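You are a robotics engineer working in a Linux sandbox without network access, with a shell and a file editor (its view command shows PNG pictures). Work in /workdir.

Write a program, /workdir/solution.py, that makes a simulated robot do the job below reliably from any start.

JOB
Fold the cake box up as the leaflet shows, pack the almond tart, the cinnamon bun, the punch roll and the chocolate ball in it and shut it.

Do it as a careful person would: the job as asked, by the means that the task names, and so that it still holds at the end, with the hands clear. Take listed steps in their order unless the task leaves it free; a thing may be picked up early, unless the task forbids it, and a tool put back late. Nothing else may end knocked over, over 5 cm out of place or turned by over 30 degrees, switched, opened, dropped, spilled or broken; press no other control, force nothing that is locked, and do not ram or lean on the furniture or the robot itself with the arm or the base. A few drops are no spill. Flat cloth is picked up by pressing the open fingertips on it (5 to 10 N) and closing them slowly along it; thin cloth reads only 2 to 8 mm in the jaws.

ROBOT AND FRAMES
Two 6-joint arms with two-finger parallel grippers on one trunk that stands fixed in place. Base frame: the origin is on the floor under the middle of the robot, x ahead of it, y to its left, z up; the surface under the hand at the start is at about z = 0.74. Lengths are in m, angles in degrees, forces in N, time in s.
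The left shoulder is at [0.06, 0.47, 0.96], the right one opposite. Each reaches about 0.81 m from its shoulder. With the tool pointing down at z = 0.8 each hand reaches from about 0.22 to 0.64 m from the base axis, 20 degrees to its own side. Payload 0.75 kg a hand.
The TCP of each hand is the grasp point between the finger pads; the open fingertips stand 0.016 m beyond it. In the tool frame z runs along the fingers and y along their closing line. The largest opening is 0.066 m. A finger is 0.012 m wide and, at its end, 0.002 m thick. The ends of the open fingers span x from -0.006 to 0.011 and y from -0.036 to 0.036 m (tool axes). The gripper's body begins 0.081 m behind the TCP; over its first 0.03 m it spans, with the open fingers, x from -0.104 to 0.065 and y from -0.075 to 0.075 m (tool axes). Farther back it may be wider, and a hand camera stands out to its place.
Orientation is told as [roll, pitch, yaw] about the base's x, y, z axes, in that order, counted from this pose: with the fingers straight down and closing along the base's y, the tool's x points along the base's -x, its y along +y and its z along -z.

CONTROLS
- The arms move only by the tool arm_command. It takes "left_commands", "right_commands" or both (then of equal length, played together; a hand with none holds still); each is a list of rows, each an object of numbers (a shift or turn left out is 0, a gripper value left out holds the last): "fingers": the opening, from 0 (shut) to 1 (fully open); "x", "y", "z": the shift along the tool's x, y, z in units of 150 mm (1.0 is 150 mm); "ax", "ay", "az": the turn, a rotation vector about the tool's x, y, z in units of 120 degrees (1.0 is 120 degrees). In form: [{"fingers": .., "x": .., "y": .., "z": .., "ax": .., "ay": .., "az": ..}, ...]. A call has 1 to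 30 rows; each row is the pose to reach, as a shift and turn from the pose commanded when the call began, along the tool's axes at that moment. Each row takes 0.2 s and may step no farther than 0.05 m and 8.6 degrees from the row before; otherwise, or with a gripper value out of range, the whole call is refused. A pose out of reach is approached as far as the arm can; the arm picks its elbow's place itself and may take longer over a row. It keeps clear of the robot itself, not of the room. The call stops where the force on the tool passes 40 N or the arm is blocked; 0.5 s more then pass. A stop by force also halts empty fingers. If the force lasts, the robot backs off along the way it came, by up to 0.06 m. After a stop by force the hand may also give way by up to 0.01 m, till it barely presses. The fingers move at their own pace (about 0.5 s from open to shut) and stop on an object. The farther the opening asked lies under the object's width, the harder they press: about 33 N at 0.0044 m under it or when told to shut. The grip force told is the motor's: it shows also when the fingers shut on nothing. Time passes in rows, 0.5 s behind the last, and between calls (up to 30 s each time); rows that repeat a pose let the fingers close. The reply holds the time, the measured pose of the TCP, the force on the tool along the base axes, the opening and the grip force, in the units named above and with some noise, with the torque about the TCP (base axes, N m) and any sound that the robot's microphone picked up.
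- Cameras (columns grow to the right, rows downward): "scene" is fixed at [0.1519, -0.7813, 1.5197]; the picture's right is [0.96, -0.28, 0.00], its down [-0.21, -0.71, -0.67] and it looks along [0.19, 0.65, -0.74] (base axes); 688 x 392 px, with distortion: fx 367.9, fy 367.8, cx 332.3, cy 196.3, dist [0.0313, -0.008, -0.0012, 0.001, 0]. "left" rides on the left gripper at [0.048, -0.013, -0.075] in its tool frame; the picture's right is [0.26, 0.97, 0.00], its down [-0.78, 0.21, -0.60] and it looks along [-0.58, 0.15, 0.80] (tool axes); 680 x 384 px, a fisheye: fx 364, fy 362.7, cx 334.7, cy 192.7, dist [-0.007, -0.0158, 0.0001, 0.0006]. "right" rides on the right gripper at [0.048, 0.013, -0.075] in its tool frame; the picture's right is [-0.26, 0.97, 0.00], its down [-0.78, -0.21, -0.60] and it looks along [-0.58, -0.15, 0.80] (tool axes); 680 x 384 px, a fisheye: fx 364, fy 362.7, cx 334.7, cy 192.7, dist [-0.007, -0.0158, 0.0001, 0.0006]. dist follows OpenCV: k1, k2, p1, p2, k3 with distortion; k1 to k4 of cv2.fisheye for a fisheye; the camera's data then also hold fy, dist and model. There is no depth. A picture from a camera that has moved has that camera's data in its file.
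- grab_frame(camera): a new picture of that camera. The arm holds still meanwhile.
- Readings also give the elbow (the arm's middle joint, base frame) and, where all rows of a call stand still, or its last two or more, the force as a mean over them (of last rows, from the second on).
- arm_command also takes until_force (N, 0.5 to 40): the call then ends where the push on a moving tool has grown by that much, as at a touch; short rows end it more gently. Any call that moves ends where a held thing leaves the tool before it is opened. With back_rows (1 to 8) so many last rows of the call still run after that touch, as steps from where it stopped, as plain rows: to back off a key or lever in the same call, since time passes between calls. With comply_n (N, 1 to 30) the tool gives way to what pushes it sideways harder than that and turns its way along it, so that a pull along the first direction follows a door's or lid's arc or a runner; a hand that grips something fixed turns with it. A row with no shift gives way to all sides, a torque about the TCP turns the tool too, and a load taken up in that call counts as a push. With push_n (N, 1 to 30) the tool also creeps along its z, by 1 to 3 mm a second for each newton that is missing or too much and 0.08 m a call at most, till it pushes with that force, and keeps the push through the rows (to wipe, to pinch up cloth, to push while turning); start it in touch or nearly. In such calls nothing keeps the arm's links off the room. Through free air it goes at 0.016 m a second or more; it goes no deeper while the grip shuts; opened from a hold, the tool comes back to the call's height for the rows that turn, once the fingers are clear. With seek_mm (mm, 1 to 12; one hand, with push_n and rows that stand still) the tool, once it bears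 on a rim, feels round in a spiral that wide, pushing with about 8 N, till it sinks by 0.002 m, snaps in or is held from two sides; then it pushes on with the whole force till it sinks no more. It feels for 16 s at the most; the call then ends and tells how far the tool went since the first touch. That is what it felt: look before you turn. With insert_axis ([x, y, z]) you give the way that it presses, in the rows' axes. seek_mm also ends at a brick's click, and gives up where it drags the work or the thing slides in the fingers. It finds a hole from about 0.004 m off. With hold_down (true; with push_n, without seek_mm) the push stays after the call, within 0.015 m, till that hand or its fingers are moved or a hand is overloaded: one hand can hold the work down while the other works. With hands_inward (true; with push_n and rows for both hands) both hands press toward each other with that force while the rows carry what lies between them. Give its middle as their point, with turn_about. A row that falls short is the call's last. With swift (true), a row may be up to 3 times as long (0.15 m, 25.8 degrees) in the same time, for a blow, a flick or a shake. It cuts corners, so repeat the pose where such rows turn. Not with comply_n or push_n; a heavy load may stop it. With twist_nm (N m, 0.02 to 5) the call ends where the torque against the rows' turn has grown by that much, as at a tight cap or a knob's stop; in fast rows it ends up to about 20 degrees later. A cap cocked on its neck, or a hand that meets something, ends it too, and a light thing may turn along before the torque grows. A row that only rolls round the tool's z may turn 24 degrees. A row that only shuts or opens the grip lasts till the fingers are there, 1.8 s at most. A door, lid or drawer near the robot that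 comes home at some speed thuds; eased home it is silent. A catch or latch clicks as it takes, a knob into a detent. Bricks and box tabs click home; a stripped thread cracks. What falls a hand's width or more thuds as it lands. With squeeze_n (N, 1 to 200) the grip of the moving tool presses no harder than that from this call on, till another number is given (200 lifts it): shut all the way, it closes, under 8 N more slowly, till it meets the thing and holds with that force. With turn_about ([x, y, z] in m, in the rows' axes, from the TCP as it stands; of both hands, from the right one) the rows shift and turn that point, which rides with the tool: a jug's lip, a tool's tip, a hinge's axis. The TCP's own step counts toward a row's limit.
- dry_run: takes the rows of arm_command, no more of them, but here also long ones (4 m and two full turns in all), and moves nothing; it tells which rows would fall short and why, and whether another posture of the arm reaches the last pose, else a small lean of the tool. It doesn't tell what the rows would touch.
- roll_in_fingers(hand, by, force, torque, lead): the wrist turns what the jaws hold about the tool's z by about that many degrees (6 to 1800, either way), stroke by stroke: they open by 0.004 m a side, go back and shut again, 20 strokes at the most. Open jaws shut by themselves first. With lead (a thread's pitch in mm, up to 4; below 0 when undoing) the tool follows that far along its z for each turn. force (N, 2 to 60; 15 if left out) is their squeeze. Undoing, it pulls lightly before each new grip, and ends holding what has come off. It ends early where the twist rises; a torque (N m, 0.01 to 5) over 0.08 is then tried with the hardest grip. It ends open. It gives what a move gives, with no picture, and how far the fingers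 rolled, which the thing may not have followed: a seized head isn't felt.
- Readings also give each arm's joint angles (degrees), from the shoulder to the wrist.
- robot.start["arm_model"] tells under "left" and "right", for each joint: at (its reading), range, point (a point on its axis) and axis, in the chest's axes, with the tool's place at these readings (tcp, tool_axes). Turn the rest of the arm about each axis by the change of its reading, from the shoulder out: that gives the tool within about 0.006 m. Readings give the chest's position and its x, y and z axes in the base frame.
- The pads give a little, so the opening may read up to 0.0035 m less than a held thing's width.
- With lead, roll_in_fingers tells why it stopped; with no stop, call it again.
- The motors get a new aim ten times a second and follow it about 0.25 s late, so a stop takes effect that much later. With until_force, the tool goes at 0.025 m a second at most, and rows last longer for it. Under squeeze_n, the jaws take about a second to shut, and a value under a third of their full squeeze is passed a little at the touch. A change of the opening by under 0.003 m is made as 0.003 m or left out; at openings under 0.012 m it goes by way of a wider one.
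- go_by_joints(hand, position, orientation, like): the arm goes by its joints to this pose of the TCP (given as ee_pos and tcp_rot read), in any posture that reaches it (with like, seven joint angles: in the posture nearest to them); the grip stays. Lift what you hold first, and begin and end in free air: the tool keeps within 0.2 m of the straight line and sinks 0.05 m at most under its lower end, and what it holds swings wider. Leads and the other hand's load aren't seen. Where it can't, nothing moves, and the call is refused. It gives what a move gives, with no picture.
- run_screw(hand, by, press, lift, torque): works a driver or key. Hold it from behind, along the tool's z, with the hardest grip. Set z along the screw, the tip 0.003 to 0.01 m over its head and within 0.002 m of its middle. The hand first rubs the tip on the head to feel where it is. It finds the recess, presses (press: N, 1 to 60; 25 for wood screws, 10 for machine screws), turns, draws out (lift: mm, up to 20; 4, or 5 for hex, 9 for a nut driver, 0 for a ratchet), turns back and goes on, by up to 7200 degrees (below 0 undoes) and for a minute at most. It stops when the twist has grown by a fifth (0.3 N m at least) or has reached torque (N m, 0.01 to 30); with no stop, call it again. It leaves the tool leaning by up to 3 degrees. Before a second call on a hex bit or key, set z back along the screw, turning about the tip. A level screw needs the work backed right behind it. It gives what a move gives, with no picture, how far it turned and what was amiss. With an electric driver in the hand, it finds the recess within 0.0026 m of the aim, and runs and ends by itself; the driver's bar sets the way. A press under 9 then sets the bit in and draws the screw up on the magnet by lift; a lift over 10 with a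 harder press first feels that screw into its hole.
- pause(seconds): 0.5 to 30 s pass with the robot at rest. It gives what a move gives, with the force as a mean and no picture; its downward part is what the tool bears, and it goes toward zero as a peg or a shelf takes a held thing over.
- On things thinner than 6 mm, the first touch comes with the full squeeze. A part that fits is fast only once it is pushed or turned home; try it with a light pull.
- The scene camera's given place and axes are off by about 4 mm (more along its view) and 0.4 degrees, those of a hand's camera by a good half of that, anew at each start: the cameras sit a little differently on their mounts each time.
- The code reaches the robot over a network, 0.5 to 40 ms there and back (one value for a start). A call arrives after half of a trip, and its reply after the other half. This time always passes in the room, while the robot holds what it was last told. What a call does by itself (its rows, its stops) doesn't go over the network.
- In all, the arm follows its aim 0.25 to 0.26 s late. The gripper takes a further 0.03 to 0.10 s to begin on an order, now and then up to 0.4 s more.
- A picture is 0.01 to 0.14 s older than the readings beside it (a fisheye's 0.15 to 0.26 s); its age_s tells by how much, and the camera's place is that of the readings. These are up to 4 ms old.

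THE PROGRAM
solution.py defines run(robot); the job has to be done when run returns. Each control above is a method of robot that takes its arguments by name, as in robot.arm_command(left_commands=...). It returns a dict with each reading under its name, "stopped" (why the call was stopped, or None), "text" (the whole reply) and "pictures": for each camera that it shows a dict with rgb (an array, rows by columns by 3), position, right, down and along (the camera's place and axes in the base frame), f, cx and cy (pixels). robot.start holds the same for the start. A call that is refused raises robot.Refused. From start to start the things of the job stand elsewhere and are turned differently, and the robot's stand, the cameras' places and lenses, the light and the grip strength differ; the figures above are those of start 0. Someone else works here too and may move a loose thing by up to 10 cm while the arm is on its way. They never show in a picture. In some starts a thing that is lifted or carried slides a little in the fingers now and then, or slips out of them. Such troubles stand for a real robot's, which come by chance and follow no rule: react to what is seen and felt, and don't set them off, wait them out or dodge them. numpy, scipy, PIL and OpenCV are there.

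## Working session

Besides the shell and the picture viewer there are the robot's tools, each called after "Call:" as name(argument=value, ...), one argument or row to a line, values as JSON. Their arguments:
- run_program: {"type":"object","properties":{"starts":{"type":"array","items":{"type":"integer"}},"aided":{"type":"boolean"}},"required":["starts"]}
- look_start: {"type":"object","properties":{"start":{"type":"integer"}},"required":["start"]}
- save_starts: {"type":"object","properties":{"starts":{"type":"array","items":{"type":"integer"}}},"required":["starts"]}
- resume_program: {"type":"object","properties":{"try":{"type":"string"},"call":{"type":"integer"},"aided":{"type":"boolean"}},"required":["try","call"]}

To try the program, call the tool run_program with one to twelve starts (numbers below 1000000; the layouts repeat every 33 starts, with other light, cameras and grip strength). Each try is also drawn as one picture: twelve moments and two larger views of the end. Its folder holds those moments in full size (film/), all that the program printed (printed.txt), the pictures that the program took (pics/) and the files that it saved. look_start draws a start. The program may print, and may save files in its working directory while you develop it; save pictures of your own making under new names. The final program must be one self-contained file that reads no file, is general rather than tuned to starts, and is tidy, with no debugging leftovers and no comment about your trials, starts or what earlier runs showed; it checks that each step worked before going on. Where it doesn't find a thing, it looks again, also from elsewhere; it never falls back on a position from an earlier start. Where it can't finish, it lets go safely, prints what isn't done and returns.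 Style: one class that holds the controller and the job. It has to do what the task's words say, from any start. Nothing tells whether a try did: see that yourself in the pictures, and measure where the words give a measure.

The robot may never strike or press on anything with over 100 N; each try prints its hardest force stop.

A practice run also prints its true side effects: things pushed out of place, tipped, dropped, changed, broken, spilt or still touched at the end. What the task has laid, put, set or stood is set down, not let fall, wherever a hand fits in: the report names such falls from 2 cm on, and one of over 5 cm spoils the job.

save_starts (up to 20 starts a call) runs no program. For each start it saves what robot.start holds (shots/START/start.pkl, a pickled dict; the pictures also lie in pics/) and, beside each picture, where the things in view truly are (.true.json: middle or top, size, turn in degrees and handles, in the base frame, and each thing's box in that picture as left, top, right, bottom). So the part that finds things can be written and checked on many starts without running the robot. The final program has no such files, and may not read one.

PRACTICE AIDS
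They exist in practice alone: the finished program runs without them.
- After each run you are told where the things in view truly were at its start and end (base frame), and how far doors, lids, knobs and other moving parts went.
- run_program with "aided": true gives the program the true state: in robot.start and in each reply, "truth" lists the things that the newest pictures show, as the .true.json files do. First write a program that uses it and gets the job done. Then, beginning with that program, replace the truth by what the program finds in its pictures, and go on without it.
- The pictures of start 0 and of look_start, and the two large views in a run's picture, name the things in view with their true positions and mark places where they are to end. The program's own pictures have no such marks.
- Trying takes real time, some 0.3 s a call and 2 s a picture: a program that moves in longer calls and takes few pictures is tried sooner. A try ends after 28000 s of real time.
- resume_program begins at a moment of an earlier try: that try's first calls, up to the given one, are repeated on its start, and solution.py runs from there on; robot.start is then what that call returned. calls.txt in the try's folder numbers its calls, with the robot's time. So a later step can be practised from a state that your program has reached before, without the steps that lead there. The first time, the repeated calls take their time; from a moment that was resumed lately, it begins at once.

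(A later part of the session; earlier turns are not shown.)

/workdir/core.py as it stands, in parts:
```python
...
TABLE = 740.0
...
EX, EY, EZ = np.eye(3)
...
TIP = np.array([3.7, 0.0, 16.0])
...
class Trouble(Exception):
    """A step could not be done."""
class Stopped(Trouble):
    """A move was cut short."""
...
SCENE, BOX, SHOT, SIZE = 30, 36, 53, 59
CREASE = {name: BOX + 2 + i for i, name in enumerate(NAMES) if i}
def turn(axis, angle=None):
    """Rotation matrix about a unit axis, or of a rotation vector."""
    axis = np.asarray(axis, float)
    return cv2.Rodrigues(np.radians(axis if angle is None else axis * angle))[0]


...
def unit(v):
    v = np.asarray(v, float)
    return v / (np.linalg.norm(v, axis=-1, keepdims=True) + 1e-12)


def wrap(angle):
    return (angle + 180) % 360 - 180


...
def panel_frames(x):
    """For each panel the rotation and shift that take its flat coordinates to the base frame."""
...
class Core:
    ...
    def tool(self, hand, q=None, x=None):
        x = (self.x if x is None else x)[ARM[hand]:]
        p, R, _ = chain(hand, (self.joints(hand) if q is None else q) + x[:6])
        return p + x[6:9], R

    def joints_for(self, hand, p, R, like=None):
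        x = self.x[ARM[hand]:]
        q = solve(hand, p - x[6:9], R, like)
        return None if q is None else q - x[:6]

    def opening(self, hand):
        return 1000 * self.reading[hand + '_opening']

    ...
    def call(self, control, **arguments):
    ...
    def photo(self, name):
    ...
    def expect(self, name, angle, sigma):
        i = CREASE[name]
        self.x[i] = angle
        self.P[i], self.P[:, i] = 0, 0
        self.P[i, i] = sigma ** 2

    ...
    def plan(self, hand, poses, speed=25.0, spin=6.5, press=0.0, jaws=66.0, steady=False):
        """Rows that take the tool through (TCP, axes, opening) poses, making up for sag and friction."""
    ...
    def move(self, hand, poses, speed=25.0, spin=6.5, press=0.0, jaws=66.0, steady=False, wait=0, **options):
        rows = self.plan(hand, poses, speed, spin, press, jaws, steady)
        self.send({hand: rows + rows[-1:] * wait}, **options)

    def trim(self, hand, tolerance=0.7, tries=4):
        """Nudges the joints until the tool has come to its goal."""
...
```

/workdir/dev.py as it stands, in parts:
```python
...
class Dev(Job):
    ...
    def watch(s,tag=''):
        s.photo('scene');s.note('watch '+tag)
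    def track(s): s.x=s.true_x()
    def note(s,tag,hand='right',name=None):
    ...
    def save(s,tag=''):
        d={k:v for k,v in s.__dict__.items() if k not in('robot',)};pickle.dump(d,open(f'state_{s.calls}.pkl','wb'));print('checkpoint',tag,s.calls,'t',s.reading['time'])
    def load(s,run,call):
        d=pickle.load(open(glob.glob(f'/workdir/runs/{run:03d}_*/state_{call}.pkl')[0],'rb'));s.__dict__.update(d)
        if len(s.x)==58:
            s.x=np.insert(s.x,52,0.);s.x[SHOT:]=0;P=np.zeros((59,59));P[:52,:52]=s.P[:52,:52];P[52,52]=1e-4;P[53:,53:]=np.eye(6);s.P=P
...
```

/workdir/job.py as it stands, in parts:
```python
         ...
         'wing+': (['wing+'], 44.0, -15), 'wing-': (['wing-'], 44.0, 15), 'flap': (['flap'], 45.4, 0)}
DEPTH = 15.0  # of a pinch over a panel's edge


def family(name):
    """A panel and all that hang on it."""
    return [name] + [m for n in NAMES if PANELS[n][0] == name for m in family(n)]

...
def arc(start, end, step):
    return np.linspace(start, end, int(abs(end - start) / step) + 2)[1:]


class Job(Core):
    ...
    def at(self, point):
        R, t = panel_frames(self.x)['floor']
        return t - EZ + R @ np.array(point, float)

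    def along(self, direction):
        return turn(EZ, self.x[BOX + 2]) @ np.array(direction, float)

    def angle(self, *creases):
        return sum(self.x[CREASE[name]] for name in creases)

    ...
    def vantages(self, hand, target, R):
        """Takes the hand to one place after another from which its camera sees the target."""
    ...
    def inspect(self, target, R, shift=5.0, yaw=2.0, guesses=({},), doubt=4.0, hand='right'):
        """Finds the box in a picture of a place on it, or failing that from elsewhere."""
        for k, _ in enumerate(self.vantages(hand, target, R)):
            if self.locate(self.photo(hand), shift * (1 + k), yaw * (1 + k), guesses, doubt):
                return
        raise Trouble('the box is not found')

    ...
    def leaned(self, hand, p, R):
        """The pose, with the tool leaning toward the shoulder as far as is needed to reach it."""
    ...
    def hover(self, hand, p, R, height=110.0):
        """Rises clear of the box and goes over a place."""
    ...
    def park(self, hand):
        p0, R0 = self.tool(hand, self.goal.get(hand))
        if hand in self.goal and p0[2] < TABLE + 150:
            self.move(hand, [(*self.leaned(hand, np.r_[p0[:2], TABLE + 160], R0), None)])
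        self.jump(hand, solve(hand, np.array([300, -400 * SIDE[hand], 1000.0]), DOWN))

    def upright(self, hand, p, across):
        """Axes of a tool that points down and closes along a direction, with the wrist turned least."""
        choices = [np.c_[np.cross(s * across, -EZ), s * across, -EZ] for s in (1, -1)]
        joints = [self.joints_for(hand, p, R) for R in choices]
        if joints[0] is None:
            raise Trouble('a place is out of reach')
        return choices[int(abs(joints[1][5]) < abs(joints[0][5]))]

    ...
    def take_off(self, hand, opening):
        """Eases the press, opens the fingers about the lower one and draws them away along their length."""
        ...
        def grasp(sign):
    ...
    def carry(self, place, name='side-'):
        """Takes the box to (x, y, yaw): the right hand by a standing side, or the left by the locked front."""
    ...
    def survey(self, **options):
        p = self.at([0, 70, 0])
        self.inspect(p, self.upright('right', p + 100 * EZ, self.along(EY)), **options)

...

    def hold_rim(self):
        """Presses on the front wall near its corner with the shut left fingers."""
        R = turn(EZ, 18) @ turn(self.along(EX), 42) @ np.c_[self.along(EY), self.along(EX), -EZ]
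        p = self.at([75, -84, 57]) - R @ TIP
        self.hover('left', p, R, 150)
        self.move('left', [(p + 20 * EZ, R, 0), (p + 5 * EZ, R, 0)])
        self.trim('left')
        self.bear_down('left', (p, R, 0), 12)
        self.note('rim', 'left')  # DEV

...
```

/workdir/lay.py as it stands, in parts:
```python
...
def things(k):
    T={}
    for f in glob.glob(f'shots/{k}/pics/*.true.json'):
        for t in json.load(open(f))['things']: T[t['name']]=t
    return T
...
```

View /workdir/v/a.png

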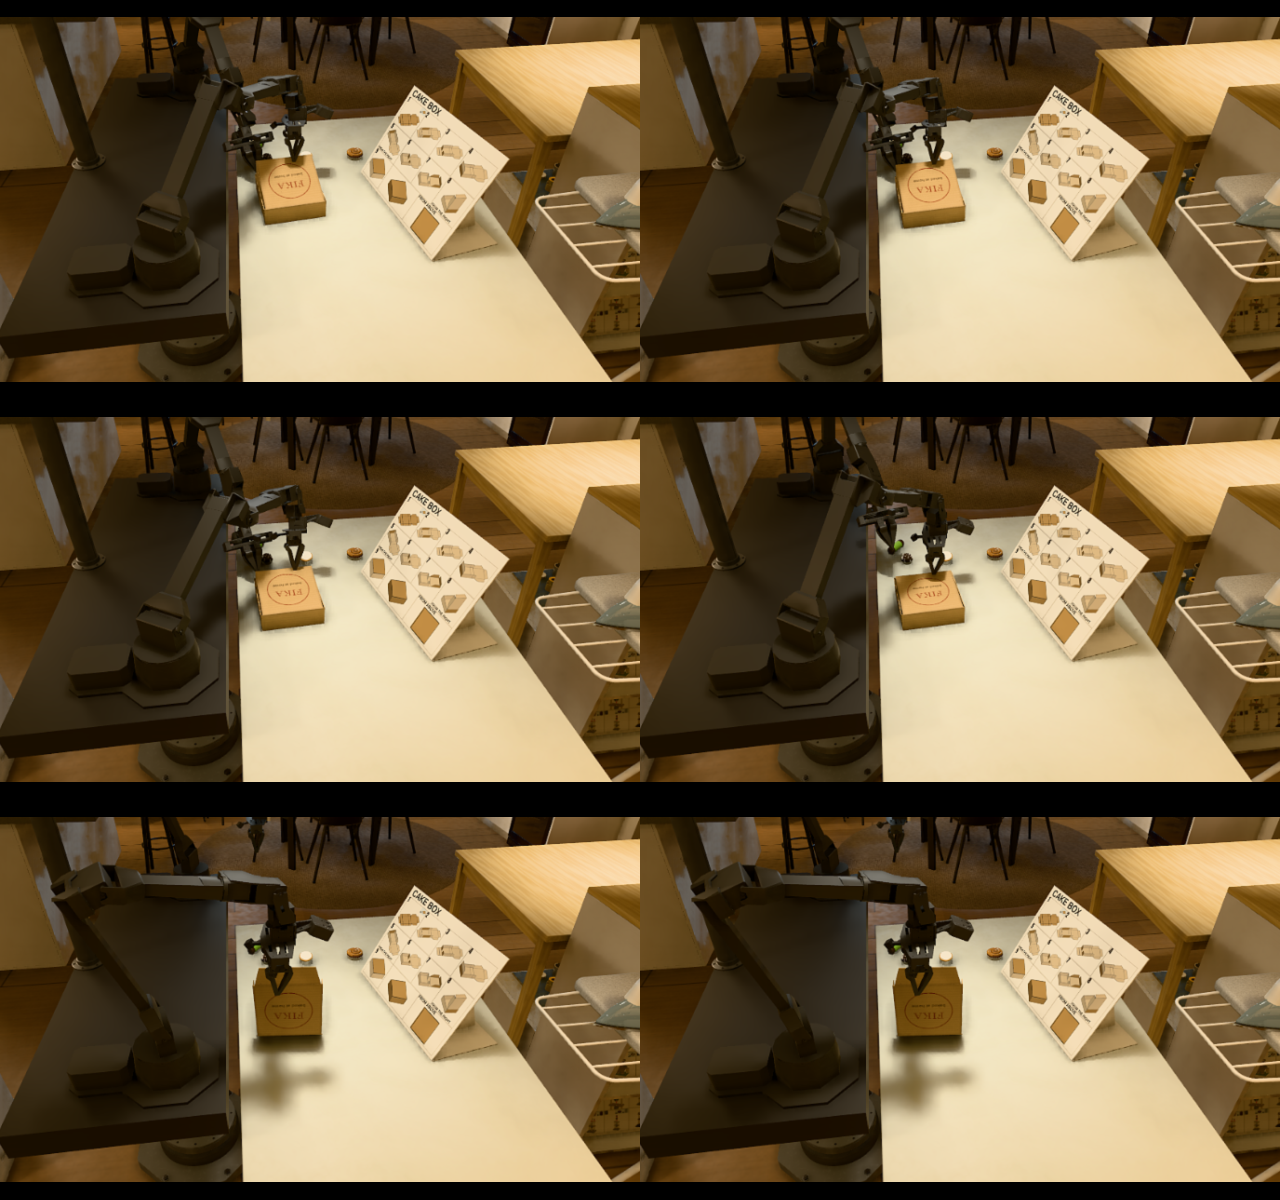

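```bash
cd /workdir && cat lay.py; cat t7.py; cat off.py; python3 - <<'E'
import json
for k in (28,):
    t=json.load(open(f'shots/{k}/pics/000_scene.true.json')) if __import__('os').path.exists(f'shots/{k}/pics/000_scene.true.json') else None
    print(t if t is None else [ (x['name'],x.get('centre'),x.get('yaw')) for x in (t if isinstance(t,list) else t['things']) if 'cake box ' not in x['name']])
E
ls shots/28 shots/28/*
```

```text
import json,glob,numpy as np,cv2
from core import *
def things(k):
    T={}
    for f in glob.glob(f'shots/{k}/pics/*.true.json'):
        for t in json.load(open(f))['things']: T[t['name']]=t
    return T
if __name__=='__main__':
  ims=[]
  for k in range(33):
    T=things(k);im=np.full((300,200,3),255,np.uint8)
    P=lambda p:(int(p[0]/4.5),int(120-p[1]/4.5))
    b=T.get('cake box')
    if b:
        x=np.zeros(SIZE);x[BOX:BOX+3]=[b['centre'][0]*1000,b['centre'][1]*1000,b['yaw']];F=panel_frames(x)
        for n in NAMES: cv2.polylines(im,[np.int32([P(F[n][0]@[*c,0]+F[n][1]) for c in PANELS[n][3]])],True,(0,100,200))
    for n,t in T.items():
        if n in('almond tart','cinnamon bun','punch roll','chocolate ball'): cv2.circle(im,P(np.array(t['centre'])*1000),6,(0,0,255),-1)
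        elif 'leaflet' in n or not n.startswith('cake'):
            if 'centre' not in t: continue
            c=np.array(t['centre'])*1000;R=turn(EZ,t['yaw']);sx,sy=np.array(t['size'][:2])*500
            cv2.polylines(im,[np.int32([P(c+R@[a*sx,d*sy,0]) for a,d in((1,1),(1,-1),(-1,-1),(-1,1))])],True,(0,150,0) if 'leaflet' in n else (255,0,255))
    for s in(1,-1): cv2.circle(im,P((60,470*s)),int(600/4.5),(200,150,150))
    cv2.line(im,P((180,600)),P((180,-600)),(0,0,0));cv2.putText(im,str(k),(2,14),0,.5,(0,0,0));cv2.rectangle(im,(0,0),(199,299),(0,0,0))
    ims.append(im)
  from mont import mont
  mont(ims,9,'v/a.png')
from off import *
s,shot,xt=loadshot(52,590)
s.x[:30]=0
def info(name):
    try: pose=s.stance(name)
    except Trouble: return 'XX'
    qs=[s.joints_for('right',*pose(7,0,r,50)[:2]) for r in (0,14,26,36,45,52)]
    if any(q is None for q in qs): return 'XX'
    qs=np.array(qs);return f'{qs[:,4].min():3.0f}/{np.ptp(np.unwrap(qs[:,3],period=360)):3.0f}/{qs[:,4].max():3.0f}'
for yaw in (150,165,180,195):
  print('yaw',yaw)
  for y in (-130,-70,-10,50):
    row=[]
    for x in (360,390,420):
        s.x[BOX:BOX+3]=x,y,yaw;row.append(' '.join(info(n) for n in ('wing-','wing+','flap')))
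    print(y,' | '.join(row))
from dev import *
class Fake:
    start={}
def loadshot(run,call):
    shot,x,P,xt,T=pickle.load(open(glob.glob(f'/workdir/runs/{run:03d}_*/shot_{call:04d}.pkl')[0],'rb'))
    s=Dev(Fake());s.x=x.copy();s.P=P.copy();s.calls=call;s.reply={'truth':list(T.values())};return s,shot,xt
[('cake box', [0.349, -0.249, 0.741], 167.0), ('almond tart', [0.412, 0.036, 0.752], 81.0), ('cinnamon bun', [0.583, 0.078, 0.753], -101.0), ('punch roll', [0.266, 0.167, 0.752], 53.0), ('chocolate ball', [0.298, 0.084, 0.756], -142.0)]
shots/28/start.pkl

shots/28:
pics
start.pkl

shots/28/pics:
000_left.json
000_left.png
000_left.true.json
000_right.json
000_right.png
000_right.true.json
000_scene.json
000_scene.png
000_scene.true.json
```

```bash
cd /workdir && python3 - <<'E'
from lay import *
N=('almond tart','cinnamon bun','punch roll','chocolate ball')
for k in range(33):
    T=things(k);b=T.get('cake box');row=f"{k:2d} box({b['centre'][0]*1000:.0f},{b['centre'][1]*1000:.0f},{b['yaw']%360:.0f}) " if b else f'{k} ?'
    for n in N:
        t=T.get(n)
        if not t: row+=' ?';continue
        c=np.array(t['centre'])*1000
        def lean(s):
            sh=np.array([60,470*s,960.]);p=np.r_[c[:2],765]
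            for l in range(0,80,2):
                w=p+200*(turn(unit(np.cross(p-sh,EZ)),l)@EZ)
                if np.linalg.norm(w-sh)<590: return l
            return 99
        row+=f" {n.split()[1]}({c[0]:.0f},{c[1]:.0f}) L{lean(1)}"+(f"/R{lean(-1)}" if lean(1)>0 else '')+('*' if 225<c[0]<520 and c[1]<135 else '')
    print(row)
print(T['almond tart'],T['punch roll'],T['cake box'])
E
python3 lay.py
```

```text
 0 box(326,-180,170)  tart(408,156) L0 bun(459,294) L0 roll(585,226) L0 ball(262,103) L0*
 1 box(372,-160,165)  tart(313,148) L0 bun(334,273) L0 roll(368,356) L0 ball(455,121) L0*
 2 box(383,-293,131)  tart(511,-59) L32/R6* bun(345,38) L0* roll(334,-75) L6/R0* ball(645,-131) L99/R26
 3 box(319,-183,137)  tart(658,-99) L99/R36 bun(520,-3) L22/R20 roll(492,69) L0* ball(556,-103) L62/R8
 4 box(503,-203,181)  tart(600,169) L10/R99 bun(351,44) L0* roll(510,119) L0* ball(411,221) L0
 5 box(353,-170,149)  tart(322,75) L0* bun(586,165) L6/R99 roll(439,97) L0* ball(536,1) L24/R24
 6 box(323,-163,194)  tart(417,88) L0* bun(482,215) L0 roll(330,179) L0 ball(528,61) L10/R38
 7 box(391,-15,149)  tart(518,265) L0 bun(369,231) L0 roll(272,158) L0 ball(536,159) L0
 8 box(354,-41,175)  tart(432,265) L0 bun(283,249) L0 roll(524,300) L0 ball(514,186) L0
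 9 box(343,-79,208)  tart(329,340) L0 bun(448,264) L0 roll(518,38) L12/R30* ball(419,167) L0
10 box(360,-33,150)  tart(376,209) L0 bun(368,370) L0 roll(213,184) L0 ball(540,176) L0
11 box(410,-125,150)  tart(327,252) L0 bun(459,226) L0 roll(539,141) L0 ball(449,59) L0*
12 box(430,-204,166)  tart(461,78) L0* bun(375,73) L0* roll(327,167) L0 ball(531,148) L0
13 box(350,-92,177)  tart(563,347) L0 bun(436,314) L0 roll(340,222) L0 ball(477,128) L0*
14 box(440,-296,156)  tart(309,177) L0 bun(414,176) L0 roll(369,27) L0* ball(484,-19) L18/R10*
15 box(353,-160,202)  tart(574,145) L6/R99 bun(371,152) L0 roll(485,16) L10/R18* ball(468,143) L0
16 box(271,-208,192)  tart(534,201) L0 bun(404,253) L0 roll(330,114) L0* ball(524,34) L14/R30
17 box(354,-69,173)  tart(548,231) L0 bun(376,225) L0 roll(269,269) L0 ball(336,418) L0
18 box(345,-104,212)  tart(476,293) L0 bun(286,165) L0 roll(480,77) L0* ball(549,193) L0
19 box(378,-213,161)  tart(426,63) L0* bun(553,280) L0 roll(420,176) L0 ball(564,-63) L48/R18
20 box(430,-219,167)  tart(482,17) L10/R16* bun(424,98) L0* roll(332,146) L0 ball(518,99) L0*
21 box(373,-157,191)  tart(363,60) L0* bun(501,266) L0 roll(445,139) L0 ball(522,12) L18/R24
22 box(339,-139,178)  tart(408,210) L0 bun(392,115) L0* roll(548,107) L6/R62 ball(318,177) L0
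23 box(309,-100,127)  tart(516,62) L8/R34* bun(685,146) L36/R99 roll(557,194) L0 ball(599,107) L18/R99
24 box(452,-161,175)  tart(332,276) L0 bun(475,135) L0 roll(357,163) L0 ball(412,229) L0
25 box(382,-135,191)  tart(302,163) L0 bun(551,305) L0 roll(598,84) L22/R99 ball(475,269) L0
26 box(455,-99,181)  tart(335,232) L0 bun(503,174) L0 roll(437,248) L0 ball(527,103) L2/R50
27 box(310,-110,183)  tart(481,90) L0* bun(551,180) L0 roll(388,245) L0 ball(575,-32) L42/R26
28 box(349,-249,167)  tart(412,36) L0* bun(583,78) L20/R62 roll(266,167) L0 ball(298,84) L0*
29 box(393,-247,222)  tart(360,287) L0 bun(499,107) L0* roll(389,65) L0* ball(328,191) L0
30 box(333,-130,138)  tart(466,-26) L16/R4* bun(573,-9) L36/R32 roll(678,130) L36/R99 ball(542,100) L6/R54
31 box(424,-147,189)  tart(264,127) L0* bun(423,373) L0 roll(431,156) L0 ball(539,236) L0
32 box(390,-216,196)  tart(358,42) L0* bun(464,49) L0* roll(397,278) L0 ball(435,127) L0*
{'name': 'almond tart', 'centre': [0.358, 0.042, 0.752], 'size': [0.059, 0.044, 0.024], 'yaw': 168.0, 'tilt': 0, 'foot_top_z': [0.74, 0.764], 'box': [168, -59, 228, 10]} {'name': 'punch roll', 'centre': [0.397, 0.278, 0.752], 'size': [0.068, 0.025, 0.025], 'yaw': -37.0, 'tilt': 0, 'foot_top_z': [0.74, 0.765], 'box': [401, 40, 475, 104]} {'name': 'cake box', 'centre': [0.39, -0.216, 0.741], 'size': [0.167, 0.174, 0.002], 'yaw': -164.0, 'tilt': 0, 'foot_top_z': [0.74, 0.742], 'box': [-56, -118, 132, 97]}
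```

View /workdir/v/a.png

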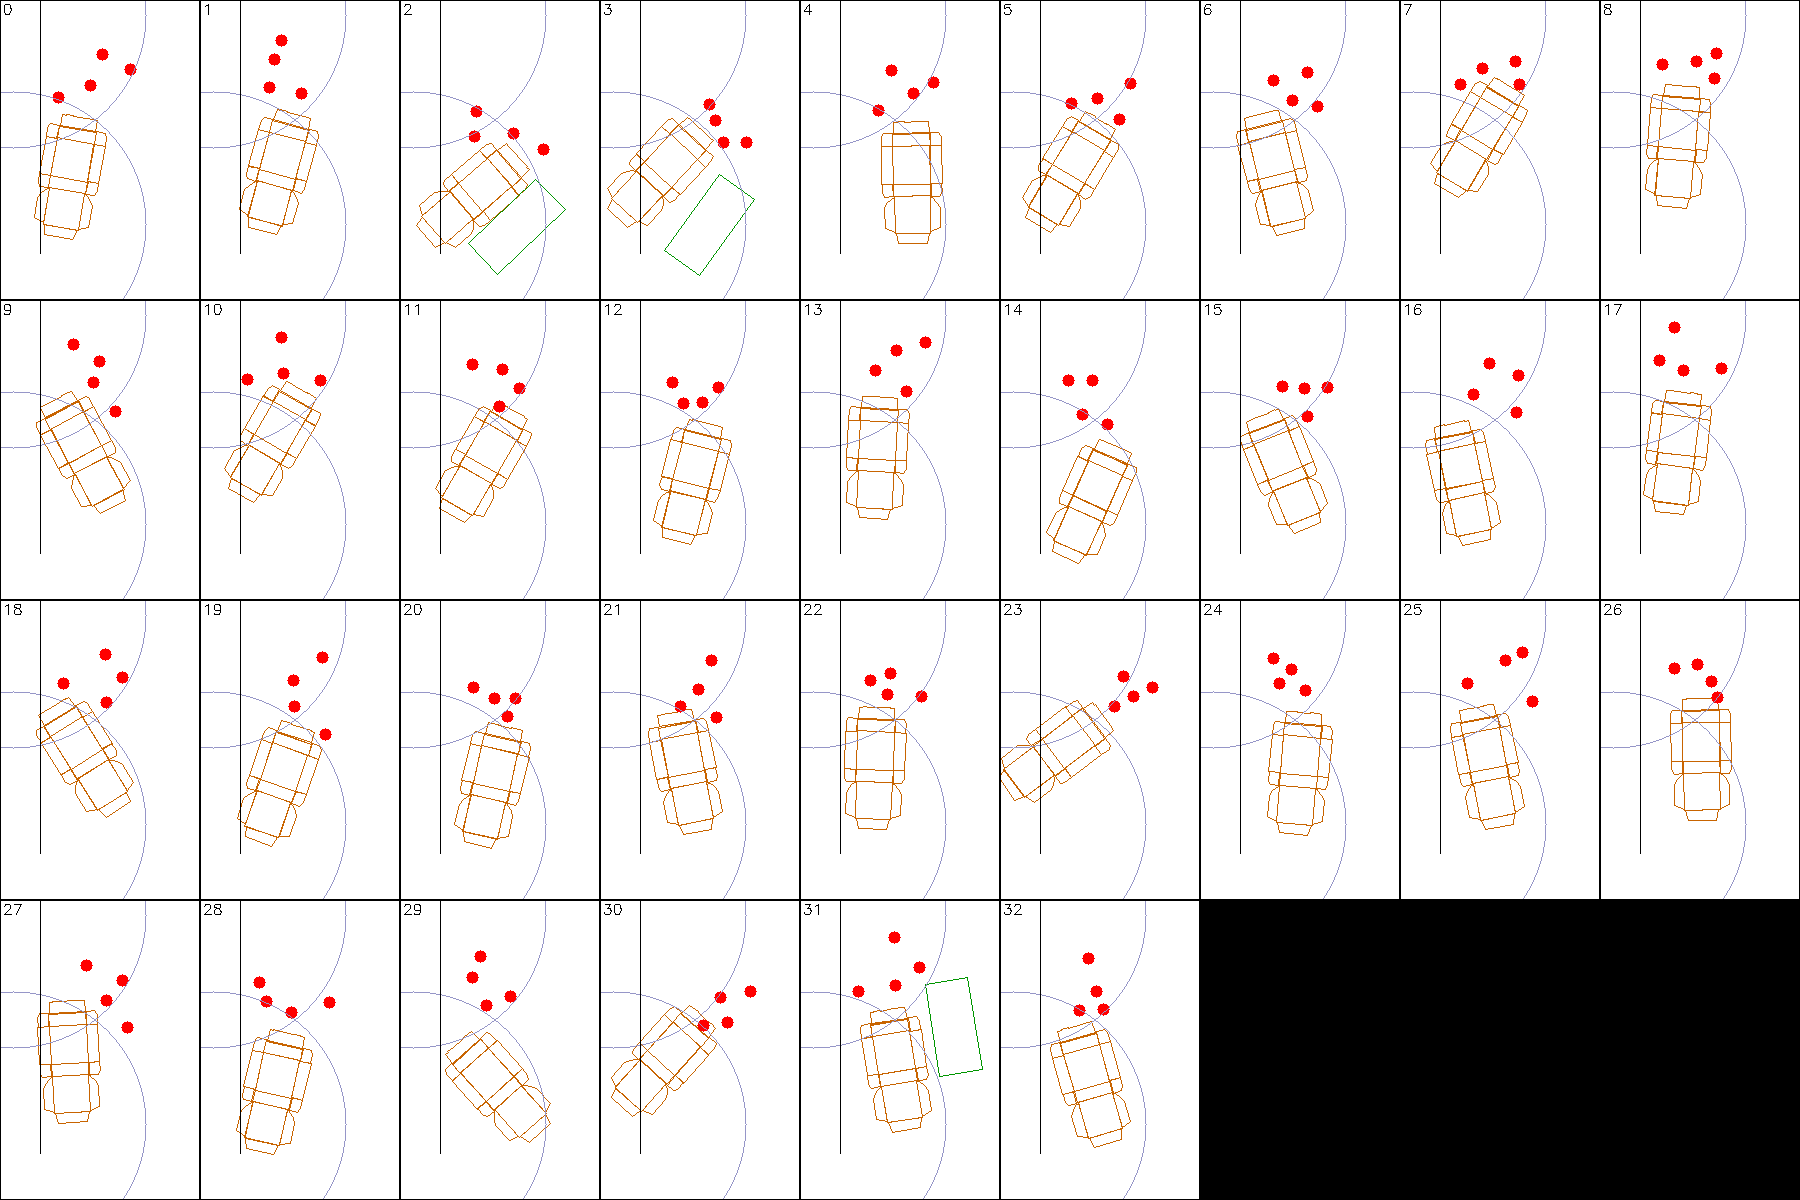

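```bash
cd /workdir && cp job.py job_v7.py && cp core.py core_v7.py && python3 - <<'E'
s=open('job.py').read()
i=s.index("    def hold_rim(self):")
s=s[:i]+'''    def lid_point(self, wall, lid, flap, name, y):
        """Where (Y, Z) in the box's frame the outer face of the lid or its flap lies at these angles."""
        x = np.zeros(SIZE)
        x[[CREASE['back'], CREASE['lid'], CREASE['flap']]] = wall, lid, flap
        R, t = panel_frames(x)[name]
        return (t + R @ [0, y, -1])[1:] - [0, TABLE]

    def lower_lid(self):
        """One right fingertip gets under the lid's end, pushes the lid over and holds it down by its middle."""
        straddle = self.straddle('right', self.at([0, 0, 0]), self.along(EY), outer=True)

        def push(wall, lid, reach=21, lean=0, span=66):
            if wall + lid >= 90:
                return straddle(*self.lid_point(wall, lid, 0, 'lid', 307 - reach), -lean, span)
            lean = np.clip(0.7 * (70 - wall - lid), 0, 35)
            return straddle(*(self.lid_point(wall, lid, 0, 'lid', 307) - (reach + lean / 4) * turn(EZ, lean)[1::-1, 0]), -lean, span)
        wall, lid = self.angle('back'), self.angle('lid')
        p, R, _ = push(wall, lid)
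        p = p + 12 * unit(self.along(EY) - R[:, 2] * (R[:, 2] @ self.along(EY)))
        self.hover('right', p - 90 * R[:, 2], R, p[2] - TABLE + 90)
        self.move('right', [(p, R, 66)])
        self.note('forked')  # DEV
        self.move('right', [push(angle, lid) for angle in arc(wall, 90, 6)], speed=15, wait=1)
        self.note('upright')  # DEV
        self.move('right', [push(90, angle, 24, 0.8 * angle) for angle in arc(max(lid, 0), 30, 5)], speed=12, wait=1)
        self.note('30')  # DEV
        self.move('right', [push(90, 30 + 36 * share, 24 + 60 * share, 24 + 21 * share, 66 - 50 * share)
                            for share in arc(0, 1, 0.08)], speed=10, jaws=4, wait=1)
        self.note('66')  # DEV

    def tuck_lid(self):
        """The left hand forks the lid's end and tucks the flap in, while the right one backs the box."""
        flap, origin, back = self.angle('flap'), self.at([0, 0, 0]), self.along(EY)
        fork, stop = self.straddle('left', origin, back, outer=True), self.straddle('right', origin, back)

        def press(lid, reach, lean, span=66):
            return fork(*self.lid_point(88, lid, 0, 'lid', 307 - reach), lean, span)

        def tuck(lid, fold, reach, touch):
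            tip = self.lid_point(88, lid, fold, 'lid', 307 - reach)
            across = tip - self.lid_point(88, lid, fold, 'flap', 307 + touch)
            return fork(*tip, np.degrees(np.arctan2(across[1], across[0])), np.linalg.norm(across))
        p, R, _ = press(64, 20, 12)
        self.hover('left', p - 30 * back, R, 180)
        self.move('left', [(p + 10 * EZ, R, 66), press(71, 20, 12)], speed=12, wait=1)
        self.note('taken', 'left')  # DEV
        p, R = self.tool('right')
        self.move('right', [(p + 15 * EZ, R, 16), stop(105, 75, -45, 16), stop(105, 38, -45, 16)])
        self.move('right', [stop(89, 38, -45, 16)], speed=6, wait=1)
        self.trim('right', 1.5, 2)
        self.note('backed')  # DEV
        for share in arc(0, 1, 0.26):
            self.move('left', [tuck(73, flap + share * (104 - flap), 20 + 15 * share, 34 - 9 * share)], speed=4, spin=4, jaws=3.1, wait=1)
            self.note('tucking', 'left')  # DEV
        self.trim('left')
        self.note('tucked', 'left')  # DEV
        self.move('left', [tuck(82, 102, 35, 24)], speed=3, wait=1)
        self.note('entered', 'left')  # DEV
        self.move('left', [press(83, 33, 14)], speed=4, spin=4, jaws=7, wait=1)
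        self.note('freed', 'left')  # DEV
        for lid, force in ((89, 3), (94, 6)):
            self.move('left', [press(lid, 31, 5)], speed=5, spin=4, press=force, wait=1)
            self.note(f'home {lid}', 'left')  # DEV
        self.take_off('left', 66)
        self.note('off', 'left')  # DEV
        self.move('right', [stop(105, 45, -45, 16), stop(130, 120, -45, 16)])
        self.note('off')  # DEV

    # ---- the pastries

    def room(self, point, but):
        """How far a point lies from the nearest pastry other than one."""
        return min([np.linalg.norm(point[:2] - place[:2]) - PASTRIES[name][0] / 2
                    for name, place in self.places.items() if name != but], default=200)

    def grasps(self, hand, name):
        """The ways to grip a pastry across its width, as (cost, TCP, axes, opening)."""
        length, width, height = PASTRIES[name][:3]
        centre, gap = np.r_[self.places[name][:2], TABLE + height / 2], min(66, width + 22)
        is_round = length < width + 5
        for spin in range(0, 360, 20) if is_round else (70, 90, 110, 250, 270, 290):
            across = turn(EZ, self.places[name][2] + spin) @ EX
            with suppress(Trouble):
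                R = self.leaned(hand, centre + 35 * EZ, np.c_[np.cross(across, -EZ), across, -EZ])[1]
                depth = (height / 2 - 4 - gap / 2 * abs(R[2, 1])) / -R[2, 2]
                p = centre - R @ (TIP - depth * EZ)
                room = min(self.room(centre + s * (gap / 2 + 9) * across, name) for s in (1, -1))
                twist = abs(self.joints_for(hand, p, R)[5])
                cost = 80 * abs(R[2, 1]) + 4 * max(20 - room, 0) + (0 if is_round else abs(spin % 180 - 90)) \\
                    + 0.05 * twist + 100 * (twist > 165) + 100 * (R[2, 0] > 0.6)
                yield cost, p, R, gap

    def take(self, hand, name, p, R, gap):
        self.hover(hand, p + 90 * R[:, 2] / R[2, 2], R)
        self.move(hand, [(p - 40 * R[:, 2], R, gap), (p - 6 * R[:, 2], R, gap), (p, R, gap)], wait=1)
        self.trim(hand, 2, 1)
        self.move(hand, [(p, R, 0)], steady=True, wait=1, squeeze_n=SQUEEZE)
        self.note('gripped', hand)  # DEV
        if abs(self.opening(hand) - PASTRIES[name][1]) > 9:
            raise Stopped(f'the fingers have not got the {name}')

    def put(self, hand, name, way):
        """Carries the pastry in the hand along (TCP, axes) poses and lets go of it at the last."""
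        self.move(hand, [(*pose, 0) for pose in way[:-1]], again=0)
        self.move(hand, [(*way[-1], 0)], speed=5, wait=1, again=0)
        self.note('set', hand)  # DEV
        p, R = way[-1]
        gap = min(66, self.opening(hand) + 9)
        self.move(hand, [(p, R, gap)], steady=True, wait=2)
        self.move(hand, [(p - 30 * R[:, 2], R, gap), (*self.leaned(hand, p - 30 * R[:, 2] + 60 * EZ, R), gap)], squeeze_n=200)

    def shift(self, hand, name, spot):
        """Moves a pastry to another spot on the table."""
        _, p, R, gap = min(self.grasps(hand, name), key=lambda grasp: grasp[0])
        end = p + np.r_[spot - self.places[name][:2], 1]
        self.take(hand, name, p, R, gap)
        self.put(hand, name, [(p + 38 * EZ, R), (end + 38 * EZ, R), (end + 8 * EZ, R), (end, R)])
        self.places[name][:2] = spot

    def pack(self, name):
        """Sets a pastry into its corner of the box, with the fingers closing along the diagonal."""
        corner = np.array([*PASTRIES[name][3], 0])
        centre, spot, plans = np.r_[self.places[name][:2], TABLE], self.at(corner), []
        for cost, p, R, gap in self.grasps('left', name):
            for across in (self.along(corner), self.along(-corner)):
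                spin = wrap(np.degrees(np.arctan2(across[1], across[0]) - np.arctan2(R[1, 1], R[0, 1])))
                end, axes = spot + turn(EZ, spin) @ (p - centre) + 3 * EZ, turn(EZ, spin) @ R
                first, last = self.joints_for('left', p, R), self.joints_for('left', end + 62 * EZ, axes)
                if last is not None and abs(last[5]) < 165 and abs(last[5] - first[5]) < 170:
                    plans.append((cost + 0.1 * abs(spin), p, R, gap, end, axes))
        if not plans:
            raise Trouble('the box is out of reach')
        _, p, R, gap, end, axes = min(plans, key=lambda plan: plan[0])
        # The pastry stays low until it nears the box's wall.
        middle = self.at([0, 0, 0])
        near = p + max(0, 1 - 170 / np.linalg.norm((p - middle)[:2])) * np.r_[(middle - p)[:2], 0]
        self.take('left', name, p, R, gap)
        self.put('left', name, [(p + 38 * EZ, R), (near + 38 * EZ, R), (near + 64 * EZ, R), (end + 61 * EZ, axes),
                                (end + 8 * EZ, axes), (end, axes)])
        self.places[name][:2] = spot[:2]
'''
s=s.replace("DEPTH = 15.0  # of a pinch over a panel's edge\n","""DEPTH = 15.0  # of a pinch over a panel's edge
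# For each pastry: length, width, height and its place in the box.
PASTRIES = {'cinnamon bun': (54, 53, 26, (-29, 29)), 'almond tart': (59, 44, 24, (33, -33)),
            'punch roll': (68, 25, 25, (37, 37)), 'chocolate ball': (39, 38, 32, (-38, -38))}
SQUEEZE = 3.5
""")
open('job.py','w').write(s)
d=open('dev.py').read()
d=d.replace("    def track(s)","""    def true_places(s):
        if not hasattr(s,'places'): s.places={}
        for n,t in s.T().items():
            if n in PASTRIES: s.places[n]=np.array([t['centre'][0]*1000,t['centre'][1]*1000,t['yaw']])
    def track(s)""")
open('dev.py','w').write(d)
E
cat > solution.py <<'E'
import sys;sys.path.insert(0,'/workdir')
from dev import *
class D(Dev):
    def note(s,tag,*a,**k):
        if tag.split()[0] in('66','taken','backed','tucked','entered','off'): s.call('grab_frame',camera='scene')
        super().note(tag,*a,**k)
    def peek(s,n):
        for _ in s.vantages('left',np.r_[s.places[n][:2],TABLE],s.upright('left',np.array([350,100,850.]),EY)): break
        s.photo('left');s.true_places();print(n,s.T().get(n))
def run(robot):
    s=D(robot);s.load(57,955);s.quiet=('front','ear+','ear-','heel+','heel-','inner','top','side+','side-')
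    try:
        s.expect('back',20,4);s.expect('lid',-2,2)
        s.park('right');s.photo('scene');s.true_places();print(s.places)
        for n,spot in(('almond tart',(440,220)),('chocolate ball',(340,260)),('cinnamon bun',(520,290))):
            s.peek(n);s.shift('left',n,np.array(spot,float))
        s.carry(np.array([360,10,180.]),'front');s.save()
        s.park('right')
        for n in PASTRIES:
            s.peek(n);s.pack(n)
        s.inspect(s.at([0,0,0]),s.upright('left',s.at([0,0,100]),s.along(EY)),hand='left');print([s.T().get(n) for n in PASTRIES])
        s.park('left');s.survey();s.save()
        s.lower_lid();s.save()
        s.tuck_lid();s.park('left');s.park('right');s.call('pause',seconds=5);s.watch();s.call('pause',seconds=20);s.watch();s.save()
    except Trouble as e: print('TROUBLE',e)
E
grep -n "" runs/057_start28/calls.txt | sed -n '1020,1034p' | cut -c1-150; grep -c "" runs/057_start28/calls.txt
```

```text
1009
```

Call:
resume_program(
  try="057_start28",
  call=955,
  aided=true,
)

```text
start 28: the program ran to its end; ended at 1404 s after 124 calls; force stops 0; side effects: none; picture: runs/058_start28/film.png
truly, at the start (base frame, m): cake box middle [0.349, -0.249, 0.741], turned 167.0 degrees; almond tart middle [0.412, 0.036, 0.752], turned 81.0 degrees; cake box inside top [0.349, -0.25, 0.742], turned 167.0 degrees; cinnamon bun middle [0.583, 0.078, 0.753], turned -101.0 degrees; punch roll middle [0.266, 0.167, 0.752], turned 53.0 degrees; chocolate ball middle [0.298, 0.084, 0.756], turned -142.0 degrees; cake box right side middle [0.242, -0.225, 0.741], turned to -0.0 degrees (shut 90.0, open 0.0); cake box front wall middle [0.374, -0.138, 0.741], turned to -0.0 degrees (shut 90.0, open 0.0); cake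 box back wall middle [0.324, -0.359, 0.741], turned to -0.0 degrees (shut 90.0, open 0.0); cake box left side middle [0.456, -0.273, 0.741], turned to -0.0 degrees (shut 90.0, open 0.0); cake box right front ear middle [0.267, -0.113, 0.741], turned to -0.0 degrees (shut 90.0, open 0.0); cake box inner wall middle [0.386, -0.083, 0.741], turned to -0.0 degrees (shut 90.0, open 0.0); cake box wall top middle [0.38, -0.111, 0.741], turned to -0.0 degrees (shut 90.0, open 0.0); cake box right back ear middle [0.218, -0.334, 0.741], turned to 0.0 degrees (shut 90.0, open 0.0); cake box left front ear middle [0.481, -0.162, 0.741], turned to -0.0 degrees (shut 90.0, open 0.0); cake box left back ear middle [0.431, -0.382, 0.741], turned to 0.0 degrees (shut 90.0, open 0.0)
truly, at the end (base frame, m): cake box middle [0.308, -0.155, 0.741], turned 170.0 degrees; almond tart middle [0.326, 0.041, 0.752], turned 46.0 degrees; cake box inside top [0.307, -0.157, 0.742], turned 170.0 degrees; cinnamon bun middle [0.386, -0.026, 0.753], turned -110.0 degrees; punch roll middle [0.272, 0.166, 0.753], turned 79.0 degrees; chocolate ball middle [0.398, 0.043, 0.756], turned -135.0 degrees; cake box lid flap middle [0.254, -0.456, 0.826], turned to 50.7 degrees (shut 90.0, open 0.0); cake box wall top middle [0.322, -0.072, 0.793], turned to 80.0 degrees (shut 90.0, open 0.0); cake box left lid wing middle [0.35, -0.38, 0.803], turned to 87.7 degrees (shut 90.0, open 0.0); cake box left front ear middle [0.376, -0.081, 0.767], turned to 89.9 degrees (shut 90.0, open 0.0); cake box front wall middle [0.323, -0.069, 0.767], turned to 89.6 degrees (shut 90.0, open 0.0); cake box lid middle [0.27, -0.368, 0.782], turned to -2.3 degrees (shut 90.0, open 0.0); cake box inner wall middle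 [0.322, -0.074, 0.768], turned to 99.2 degrees (shut 90.0, open 0.0); cake box right lid wing middle [0.19, -0.352, 0.803], turned to 87.3 degrees (shut 90.0, open 0.0); cake box right front ear middle [0.268, -0.062, 0.767], turned to 89.9 degrees (shut 90.0, open 0.0); cake box left side middle [0.39, -0.17, 0.767], turned to 88.8 degrees (shut 90.0, open 0.0)
truly, parts that move: cake box right side turns from 90 (shut) to 0 (open) degrees: -0 at the start, -0 to 91.5 on the way, 88.8 at the end; cake box front wall turns from 90 (shut) to 0 (open) degrees: -0 at the start, -0 to 89.6 on the way, 89.6 at the end; cake box back wall turns from 90 (shut) to 0 (open) degrees: -0 at the start, -3 to 85.5 on the way, 18.9 at the end; cake box left side turns from 90 (shut) to 0 (open) degrees: -0 at the start, -0 to 91.4 on the way, 88.8 at the end; cake box right front ear turns from 90 (shut) to 0 (open) degrees: -0 at the start, -0 to 89.9 on the way, 89.9 at the end; cake box inner wall turns from 90 (shut) to 0 (open) degrees: -0 at the start, -0 to 99.6 on the way, 99.2 at the end; cake box wall top turns from 90 (shut) to 0 (open) degrees: -0 at the start, -0 to 85.9 on the way, 80 at the end; cake box right back ear turns from 90 (shut) to 0 (open) degrees: 0 at the start, 0 to 89.3 on the way, 81.9 at the end
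flap 51 wing+ 87 wing- 88
[1017] set: tips [ -34.8 -137.5   11.2] [ -72.7 -111.6   11.5] op 45.9 g 3.2 F [ 1. -1.  6.] | box [ 309.1 -136.1  168.9] 0 lid -2 flap 51 wing- 88
almond tart {'name': 'almond tart', 'centre': [0.443, 0.22, 0.752], 'size': [0.059, 0.044, 0.024], 'yaw': 82.0, 'tilt': 0, 'foot_top_z': [0.74, 0.764]}
[1026] gripped: tips [ -68.  -381.1    1.5] [ -32.5 -378.7    1.6] op 35.6 g 2.8 F [0. 0. 2.] | box [ 314.  -140.7  168. ] 0 back 19 lid -2 flap 51 wing+ 87 wing- 88
[1028] set: tips [  12.8 -169.2    6.4] [  42.5 -188.9    6.3] op 35.6 g 2.3 F [-1.  1.  3.] | box [ 313.8 -141.   168.1] 0 lid -2 flap 51 wing+ 87 wing- 88
punch roll {'name': 'punch roll', 'centre': [0.266, 0.167, 0.752], 'size': [0.068, 0.025, 0.025], 'yaw': 53.0, 'tilt': 0, 'foot_top_z': [0.74, 0.765]}
[1038] gripped: tips [  92. -288.    5.] [ 125.4 -291.2    4.9] op 33.5 g 0.0 F [ 1. -1.  2.] | box [ 314.  -141.   168.1] 0 lid -2 flap 51 wing+ 87 wing- 88
[1040] set: tips [  15.5 -119.7    7.3] [  15.5 -119.7    7.3] op 0.0 g 19.5 F [ 1. -1.  2.] | box [ 312.1 -149.2  168.2] 0 flap 51 wing- 88
chocolate ball {'name': 'chocolate ball', 'centre': [0.299, 0.114, 0.756], 'size': [0.039, 0.038, 0.032], 'yaw': -135.0, 'tilt': 0, 'foot_top_z': [0.74, 0.772]}
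[1050] gripped: tips [  44.9 -283.7    4.1] [  70.  -248.1    4.2] op 43.5 g 0.0 F [-0.  2. -3.] | box [ 307.7 -155.4  170. ] 0 lid -2 flap 51 wing+ 87 wing- 88
[1052] set: tips [ -63.  -227.8    6.2] [ -40.8 -196.8    6.3] op 38.1 g 3.6 F [ 1. -0.  2.] | box [ 307.7 -155.4  170. ] 0 lid -2 flap 51 wing+ 87 wing- 88
[1058] see left 0.00 box [357.6   6.2 179.5] err [ 49.9 161.6   9.5] {'top': (85, 80), 'inner': (90, 99)} 
[1061] see left 0.09 box [360.4  13.6 178. ] err [ 52.7 169.    8.1] {'top': (85, 80), 'inner': (90, 99)} 
[1064] see left 0.07 box [330.1  19.1 171.6] err [ 22.3 174.5   1.6] {'top': (85, 80), 'inner': (90, 99)} 
[1067] see left 0.10 box [359.   24.1 171.5] err [ 51.3 179.5   1.5] {'top': (85, 80), 'inner': (90, 99)} 
[1070] see left 0.27 box [307.2 -19.9 176.5] err [ -0.5 135.4   6.5] {'top': (85, 80), 'inner': (90, 99), 'flap': (47, 51)} 
[1073] see left 0.15 box [336.   17.3 171.7] err [ 28.3 172.7   1.7] {'top': (85, 80), 'inner': (90, 99), 'side+': (92, 89)} 
[1076] see left 0.04 box [396.4   4.8 160.9] err [ 88.7 160.2  -9. ] {'top': (85, 80), 'inner': (90, 99)} 
[1079] see left 0.14 box [333.6  17.9 172.9] err [ 25.8 173.2   3. ] {'top': (85, 80), 'inner': (90, 99)} 
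TROUBLE the box is not found
```

```bash
cd /workdir && head -32 runs/058_start28/printed.txt | cut -c1-300; sed -n '956,1020p' runs/058_start28/calls.txt | cut -c1-140
```

```text
{'almond tart': array([422.,  73.,  80.]), 'cinnamon bun': array([ 583.,   78., -101.]), 'punch roll': array([266., 167.,  53.]), 'chocolate ball': array([ 298.,   84., -142.])}
almond tart {'name': 'almond tart', 'centre': [0.422, 0.073, 0.752], 'size': [0.059, 0.044, 0.024], 'yaw': 80.0, 'tilt': 0, 'foot_top_z': [0.74, 0.764]}
[964] gripped: tips [ -99.5 -203.8    2.4] [ -57.  -211.5    2.5] op 43.2 g 0.1 F [-5.  6. -3.] | box [ 342.6 -132.7  179.7] 0 flap 51 wing+ 87 wing- 88
[966] set: tips [-114.2 -351.8    4.6] [ -78.6 -357.8    4.7] op 36.2 g 1.9 F [-1.  1.  2.] | box [ 342.6 -132.7  179.7] 0 back 18 flap 51 wing+ 87 wing- 88
chocolate ball {'name': 'chocolate ball', 'centre': [0.298, 0.084, 0.756], 'size': [0.039, 0.038, 0.032], 'yaw': -142.0, 'tilt': 0, 'foot_top_z': [0.74, 0.772]}
[976] gripped: tips [  25.7 -228.5    4.9] [  62.8 -199.7    4.8] op 47.0 g 0.1 F [ 4. -5.  1.] | box [ 342.6 -132.7  179.7] 0 flap 51 wing+ 87 wing- 88
[978] set: tips [   6.7 -393.2    3.6] [   6.7 -393.2    3.6] op 0.0 g 5.8 F [0. 2. 3.] | box [ 342.6 -132.7  179.7] 0 back 18 flap 51 wing+ 87 wing- 88
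cinnamon bun {'name': 'cinnamon bun', 'centre': [0.583, 0.078, 0.753], 'size': [0.054, 0.053, 0.026], 'yaw': -101.0, 'tilt': 0, 'foot_top_z': [0.74, 0.765]}
[988] gripped: tips [-256.4 -231.4    4.4] [-228.  -185.2    6.2] op 54.3 g 0.1 F [ 7. -6.  2.] | box [ 342.8 -132.9  179.9] 0 flap 51 wing+ 87 wing- 88
[990] set: tips [-189.  -442.5    5. ] [-164.9 -402.6    6.7] op 46.7 g 3.2 F [ 7. -2.  3.] | box [ 342.7 -132.6  179.7] 0 back 18 flap 51 wing+ 87 wing- 88
[998] pinched: tips [ -1.5 -88.7  43.8] [ -1.6 -83.   43.8] op 5.7 g 28.9 F [ 4. -7. -2.] | box [ 342.4 -134.   179.7] 0 back 18 flap 51
[999] carried: tips [ -0.1 -89.1  40. ] [ -0.2 -83.7  40.1] op 5.4 g 29.0 F [-3.  5.  7.] | box [359.2   6.2 179.4] 0 back 18 flap 51
[1006] see right 0.85 box [357.6   6.2 179.5] err [-1.6 -0.1  0.1] {'top': (85, 80), 'inner': (90, 99)} 
checkpoint  1006 t 1300.2
cinnamon bun {'name': 'cinnamon bun', 'centre': [0.521, 0.29, 0.753], 'size': [0.054, 0.053, 0.026], 'yaw': -101.0, 'tilt': 0, 'foot_top_z': [0.74, 0.765]}
[1015] gripped: tips [-140.6 -301.6    4. ] [-182.  -266.9    4.3] op 54.0 g 0.1 F [ 2. -0.  2.] | box [359.2   6.1 179.4] 0 lid -2 flap 51 wing+ 87 wing- 88
[1017] set: tips [ -34.8 -137.5   11.2] [ -72.7 -111.6   11.5] op 45.9 g 3.2 F [ 1. -1.  6.] | box [ 309.1 -136.1  168.9] 0 lid -2 flap 51 wing- 88
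almond tart {'name': 'almond tart', 'centre': [0.443, 0.22, 0.752], 'size': [0.059, 0.044, 0.024], 'yaw': 82.0, 'tilt': 0, 'foot_top_z': [0.74, 0.764]}
[1026] gripped: tips [ -68.  -381.1    1.5] [ -32.5 -378.7    1.6] op 35.6 g 2.8 F [0. 0. 2.] | box [ 314.  -140.7  168. ] 0 back 19 lid -2 flap 51 wing+ 87 wing- 88
[1028] set: tips [  12.8 -169.2    6.4] [  42.5 -188.9    6.3] op 35.6 g 2.3 F [-1.  1.  3.] | box [ 313.8 -141.   168.1] 0 lid -2 flap 51 wing+ 87 wing- 88
punch roll {'name': 'punch roll', 'centre': [0.266, 0.167, 0.752], 'size': [0.068, 0.025, 0.025], 'yaw': 53.0, 'tilt': 0, 'foot_top_z': [0.74, 0.765]}
[1038] gripped: tips [  92. -288.    5.] [ 125.4 -291.2    4.9] op 33.5 g 0.0 F [ 1. -1.  2.] | box [ 314.  -141.   168.1] 0 lid -2 flap 51 wing+ 87 wing- 88
[1040] set: tips [  15.5 -119.7    7.3] [  15.5 -119.7    7.3] op 0.0 g 19.5 F [ 1. -1.  2.] | box [ 312.1 -149.2  168.2] 0 flap 51 wing- 88
chocolate ball {'name': 'chocolate ball', 'centre': [0.299, 0.114, 0.756], 'size': [0.039, 0.038, 0.032], 'yaw': -135.0, 'tilt': 0, 'foot_top_z': [0.74, 0.772]}
[1050] gripped: tips [  44.9 -283.7    4.1] [  70.  -248.1    4.2] op 43.5 g 0.0 F [-0.  2. -3.] | box [ 307.7 -155.4  170. ] 0 lid -2 flap 51 wing+ 87 wing- 88
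[1052] set: tips [ -63.  -227.8    6.2] [ -40.8 -196.8    6.3] op 38.1 g 3.6 F [ 1. -0.  2.] | box [ 307.7 -155.4  170. ] 0 lid -2 flap 51 wing+ 87 wing- 88
[1058] see left 0.00 box [357.6   6.2 179.5] err [ 49.9 161.6   9.5] {'top': (85, 80), 'inner': (90, 99)} 
[1061] see left 0.09 box [360.4  13.6 178. ] err [ 52.7 169.    8.1] {'top': (85, 80), 'inner': (90, 99)} 
[1064] see left 0.07 box [330.1  19.1 171.6] err [ 22.3 174.5   1.6] {'top': (85, 80), 'inner': (90, 99)} 
[1067] see left 0.10 box [359.   24.1 171.5] err [ 51.3 179.5   1.5] {'top': (85, 80), 'inner': (90, 99)} 
[1070] see left 0.27 box [307.2 -19.9 176.5] err [ -0.5 135.4   6.5] {'top': (85, 80), 'inner': (90, 99), 'flap': (47, 51)} 
[1073] see left 0.15 box [336.   17.3 171.7] err [ 28.3 172.7   1.7] {'top': (85, 80), 'inner': (90, 99), 'side+': (92, 89)} 
956 1232.0 s go_by_joints
957 1232.0 s grab_frame
958 1233.8 s go_by_joints
959 1234.8 s pause
960 1234.8 s grab_frame
961 1236.9 s go_by_joints
962 1238.6 s arm_command
963 1239.5 s arm_command
964 1241.2 s arm_command
965 1243.8 s arm_command
966 1244.9 s arm_command
967 1246.2 s arm_command
968 1247.7 s arm_command
969 1248.8 s arm_command
970 1251.2 s go_by_joints
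971 1252.2 s pause
972 1252.2 s grab_frame
973 1253.7 s go_by_joints
974 1255.4 s arm_command
975 1256.3 s arm_command
976 1257.3 s arm_command
977 1260.2 s arm_command
978 1261.3 s arm_command
979 1262.6 s arm_command
980 1264.2 s arm_command
981 1265.5 s arm_command
982 1267.6 s go_by_joints
983 1268.6 s pause
984 1268.6 s grab_frame
985 1269.8 s go_by_joints
986 1271.7 s arm_command
987 1272.6 s arm_command
988 1273.6 s arm_command
989 1276.9 s arm_command
990 1278.0 s arm_command
991 1280.2 s arm_command
992 1281.7 s arm_command
993 1282.8 s arm_command
994 1284.8 s go_by_joints
995 1285.9 s arm_command
996 1286.8 s arm_command
997 1287.7 s arm_command
998 1288.8 s arm_command
999 1292.3 s arm_command
1000 1293.9 s arm_command
1001 1294.8 s arm_command
1002 1296.4 s go_by_joints
1003 1297.5 s arm_command
1004 1299.2 s go_by_joints
1005 1300.2 s pause
1006 1300.2 s grab_frame
1007 1302.1 s go_by_joints
1008 1303.8 s arm_command
1009 1305.3 s go_by_joints
1010 1306.3 s pause
1011 1306.3 s grab_frame
1012 1307.6 s go_by_joints
1013 1309.3 s arm_command
1014 1310.3 s arm_command
1015 1311.2 s arm_command
1016 1316.1 s arm_command
1017 1317.2 s arm_command
1018 1319.0 s arm_command
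1019 1320.5 s arm_command
1020 1321.6 s arm_command
```

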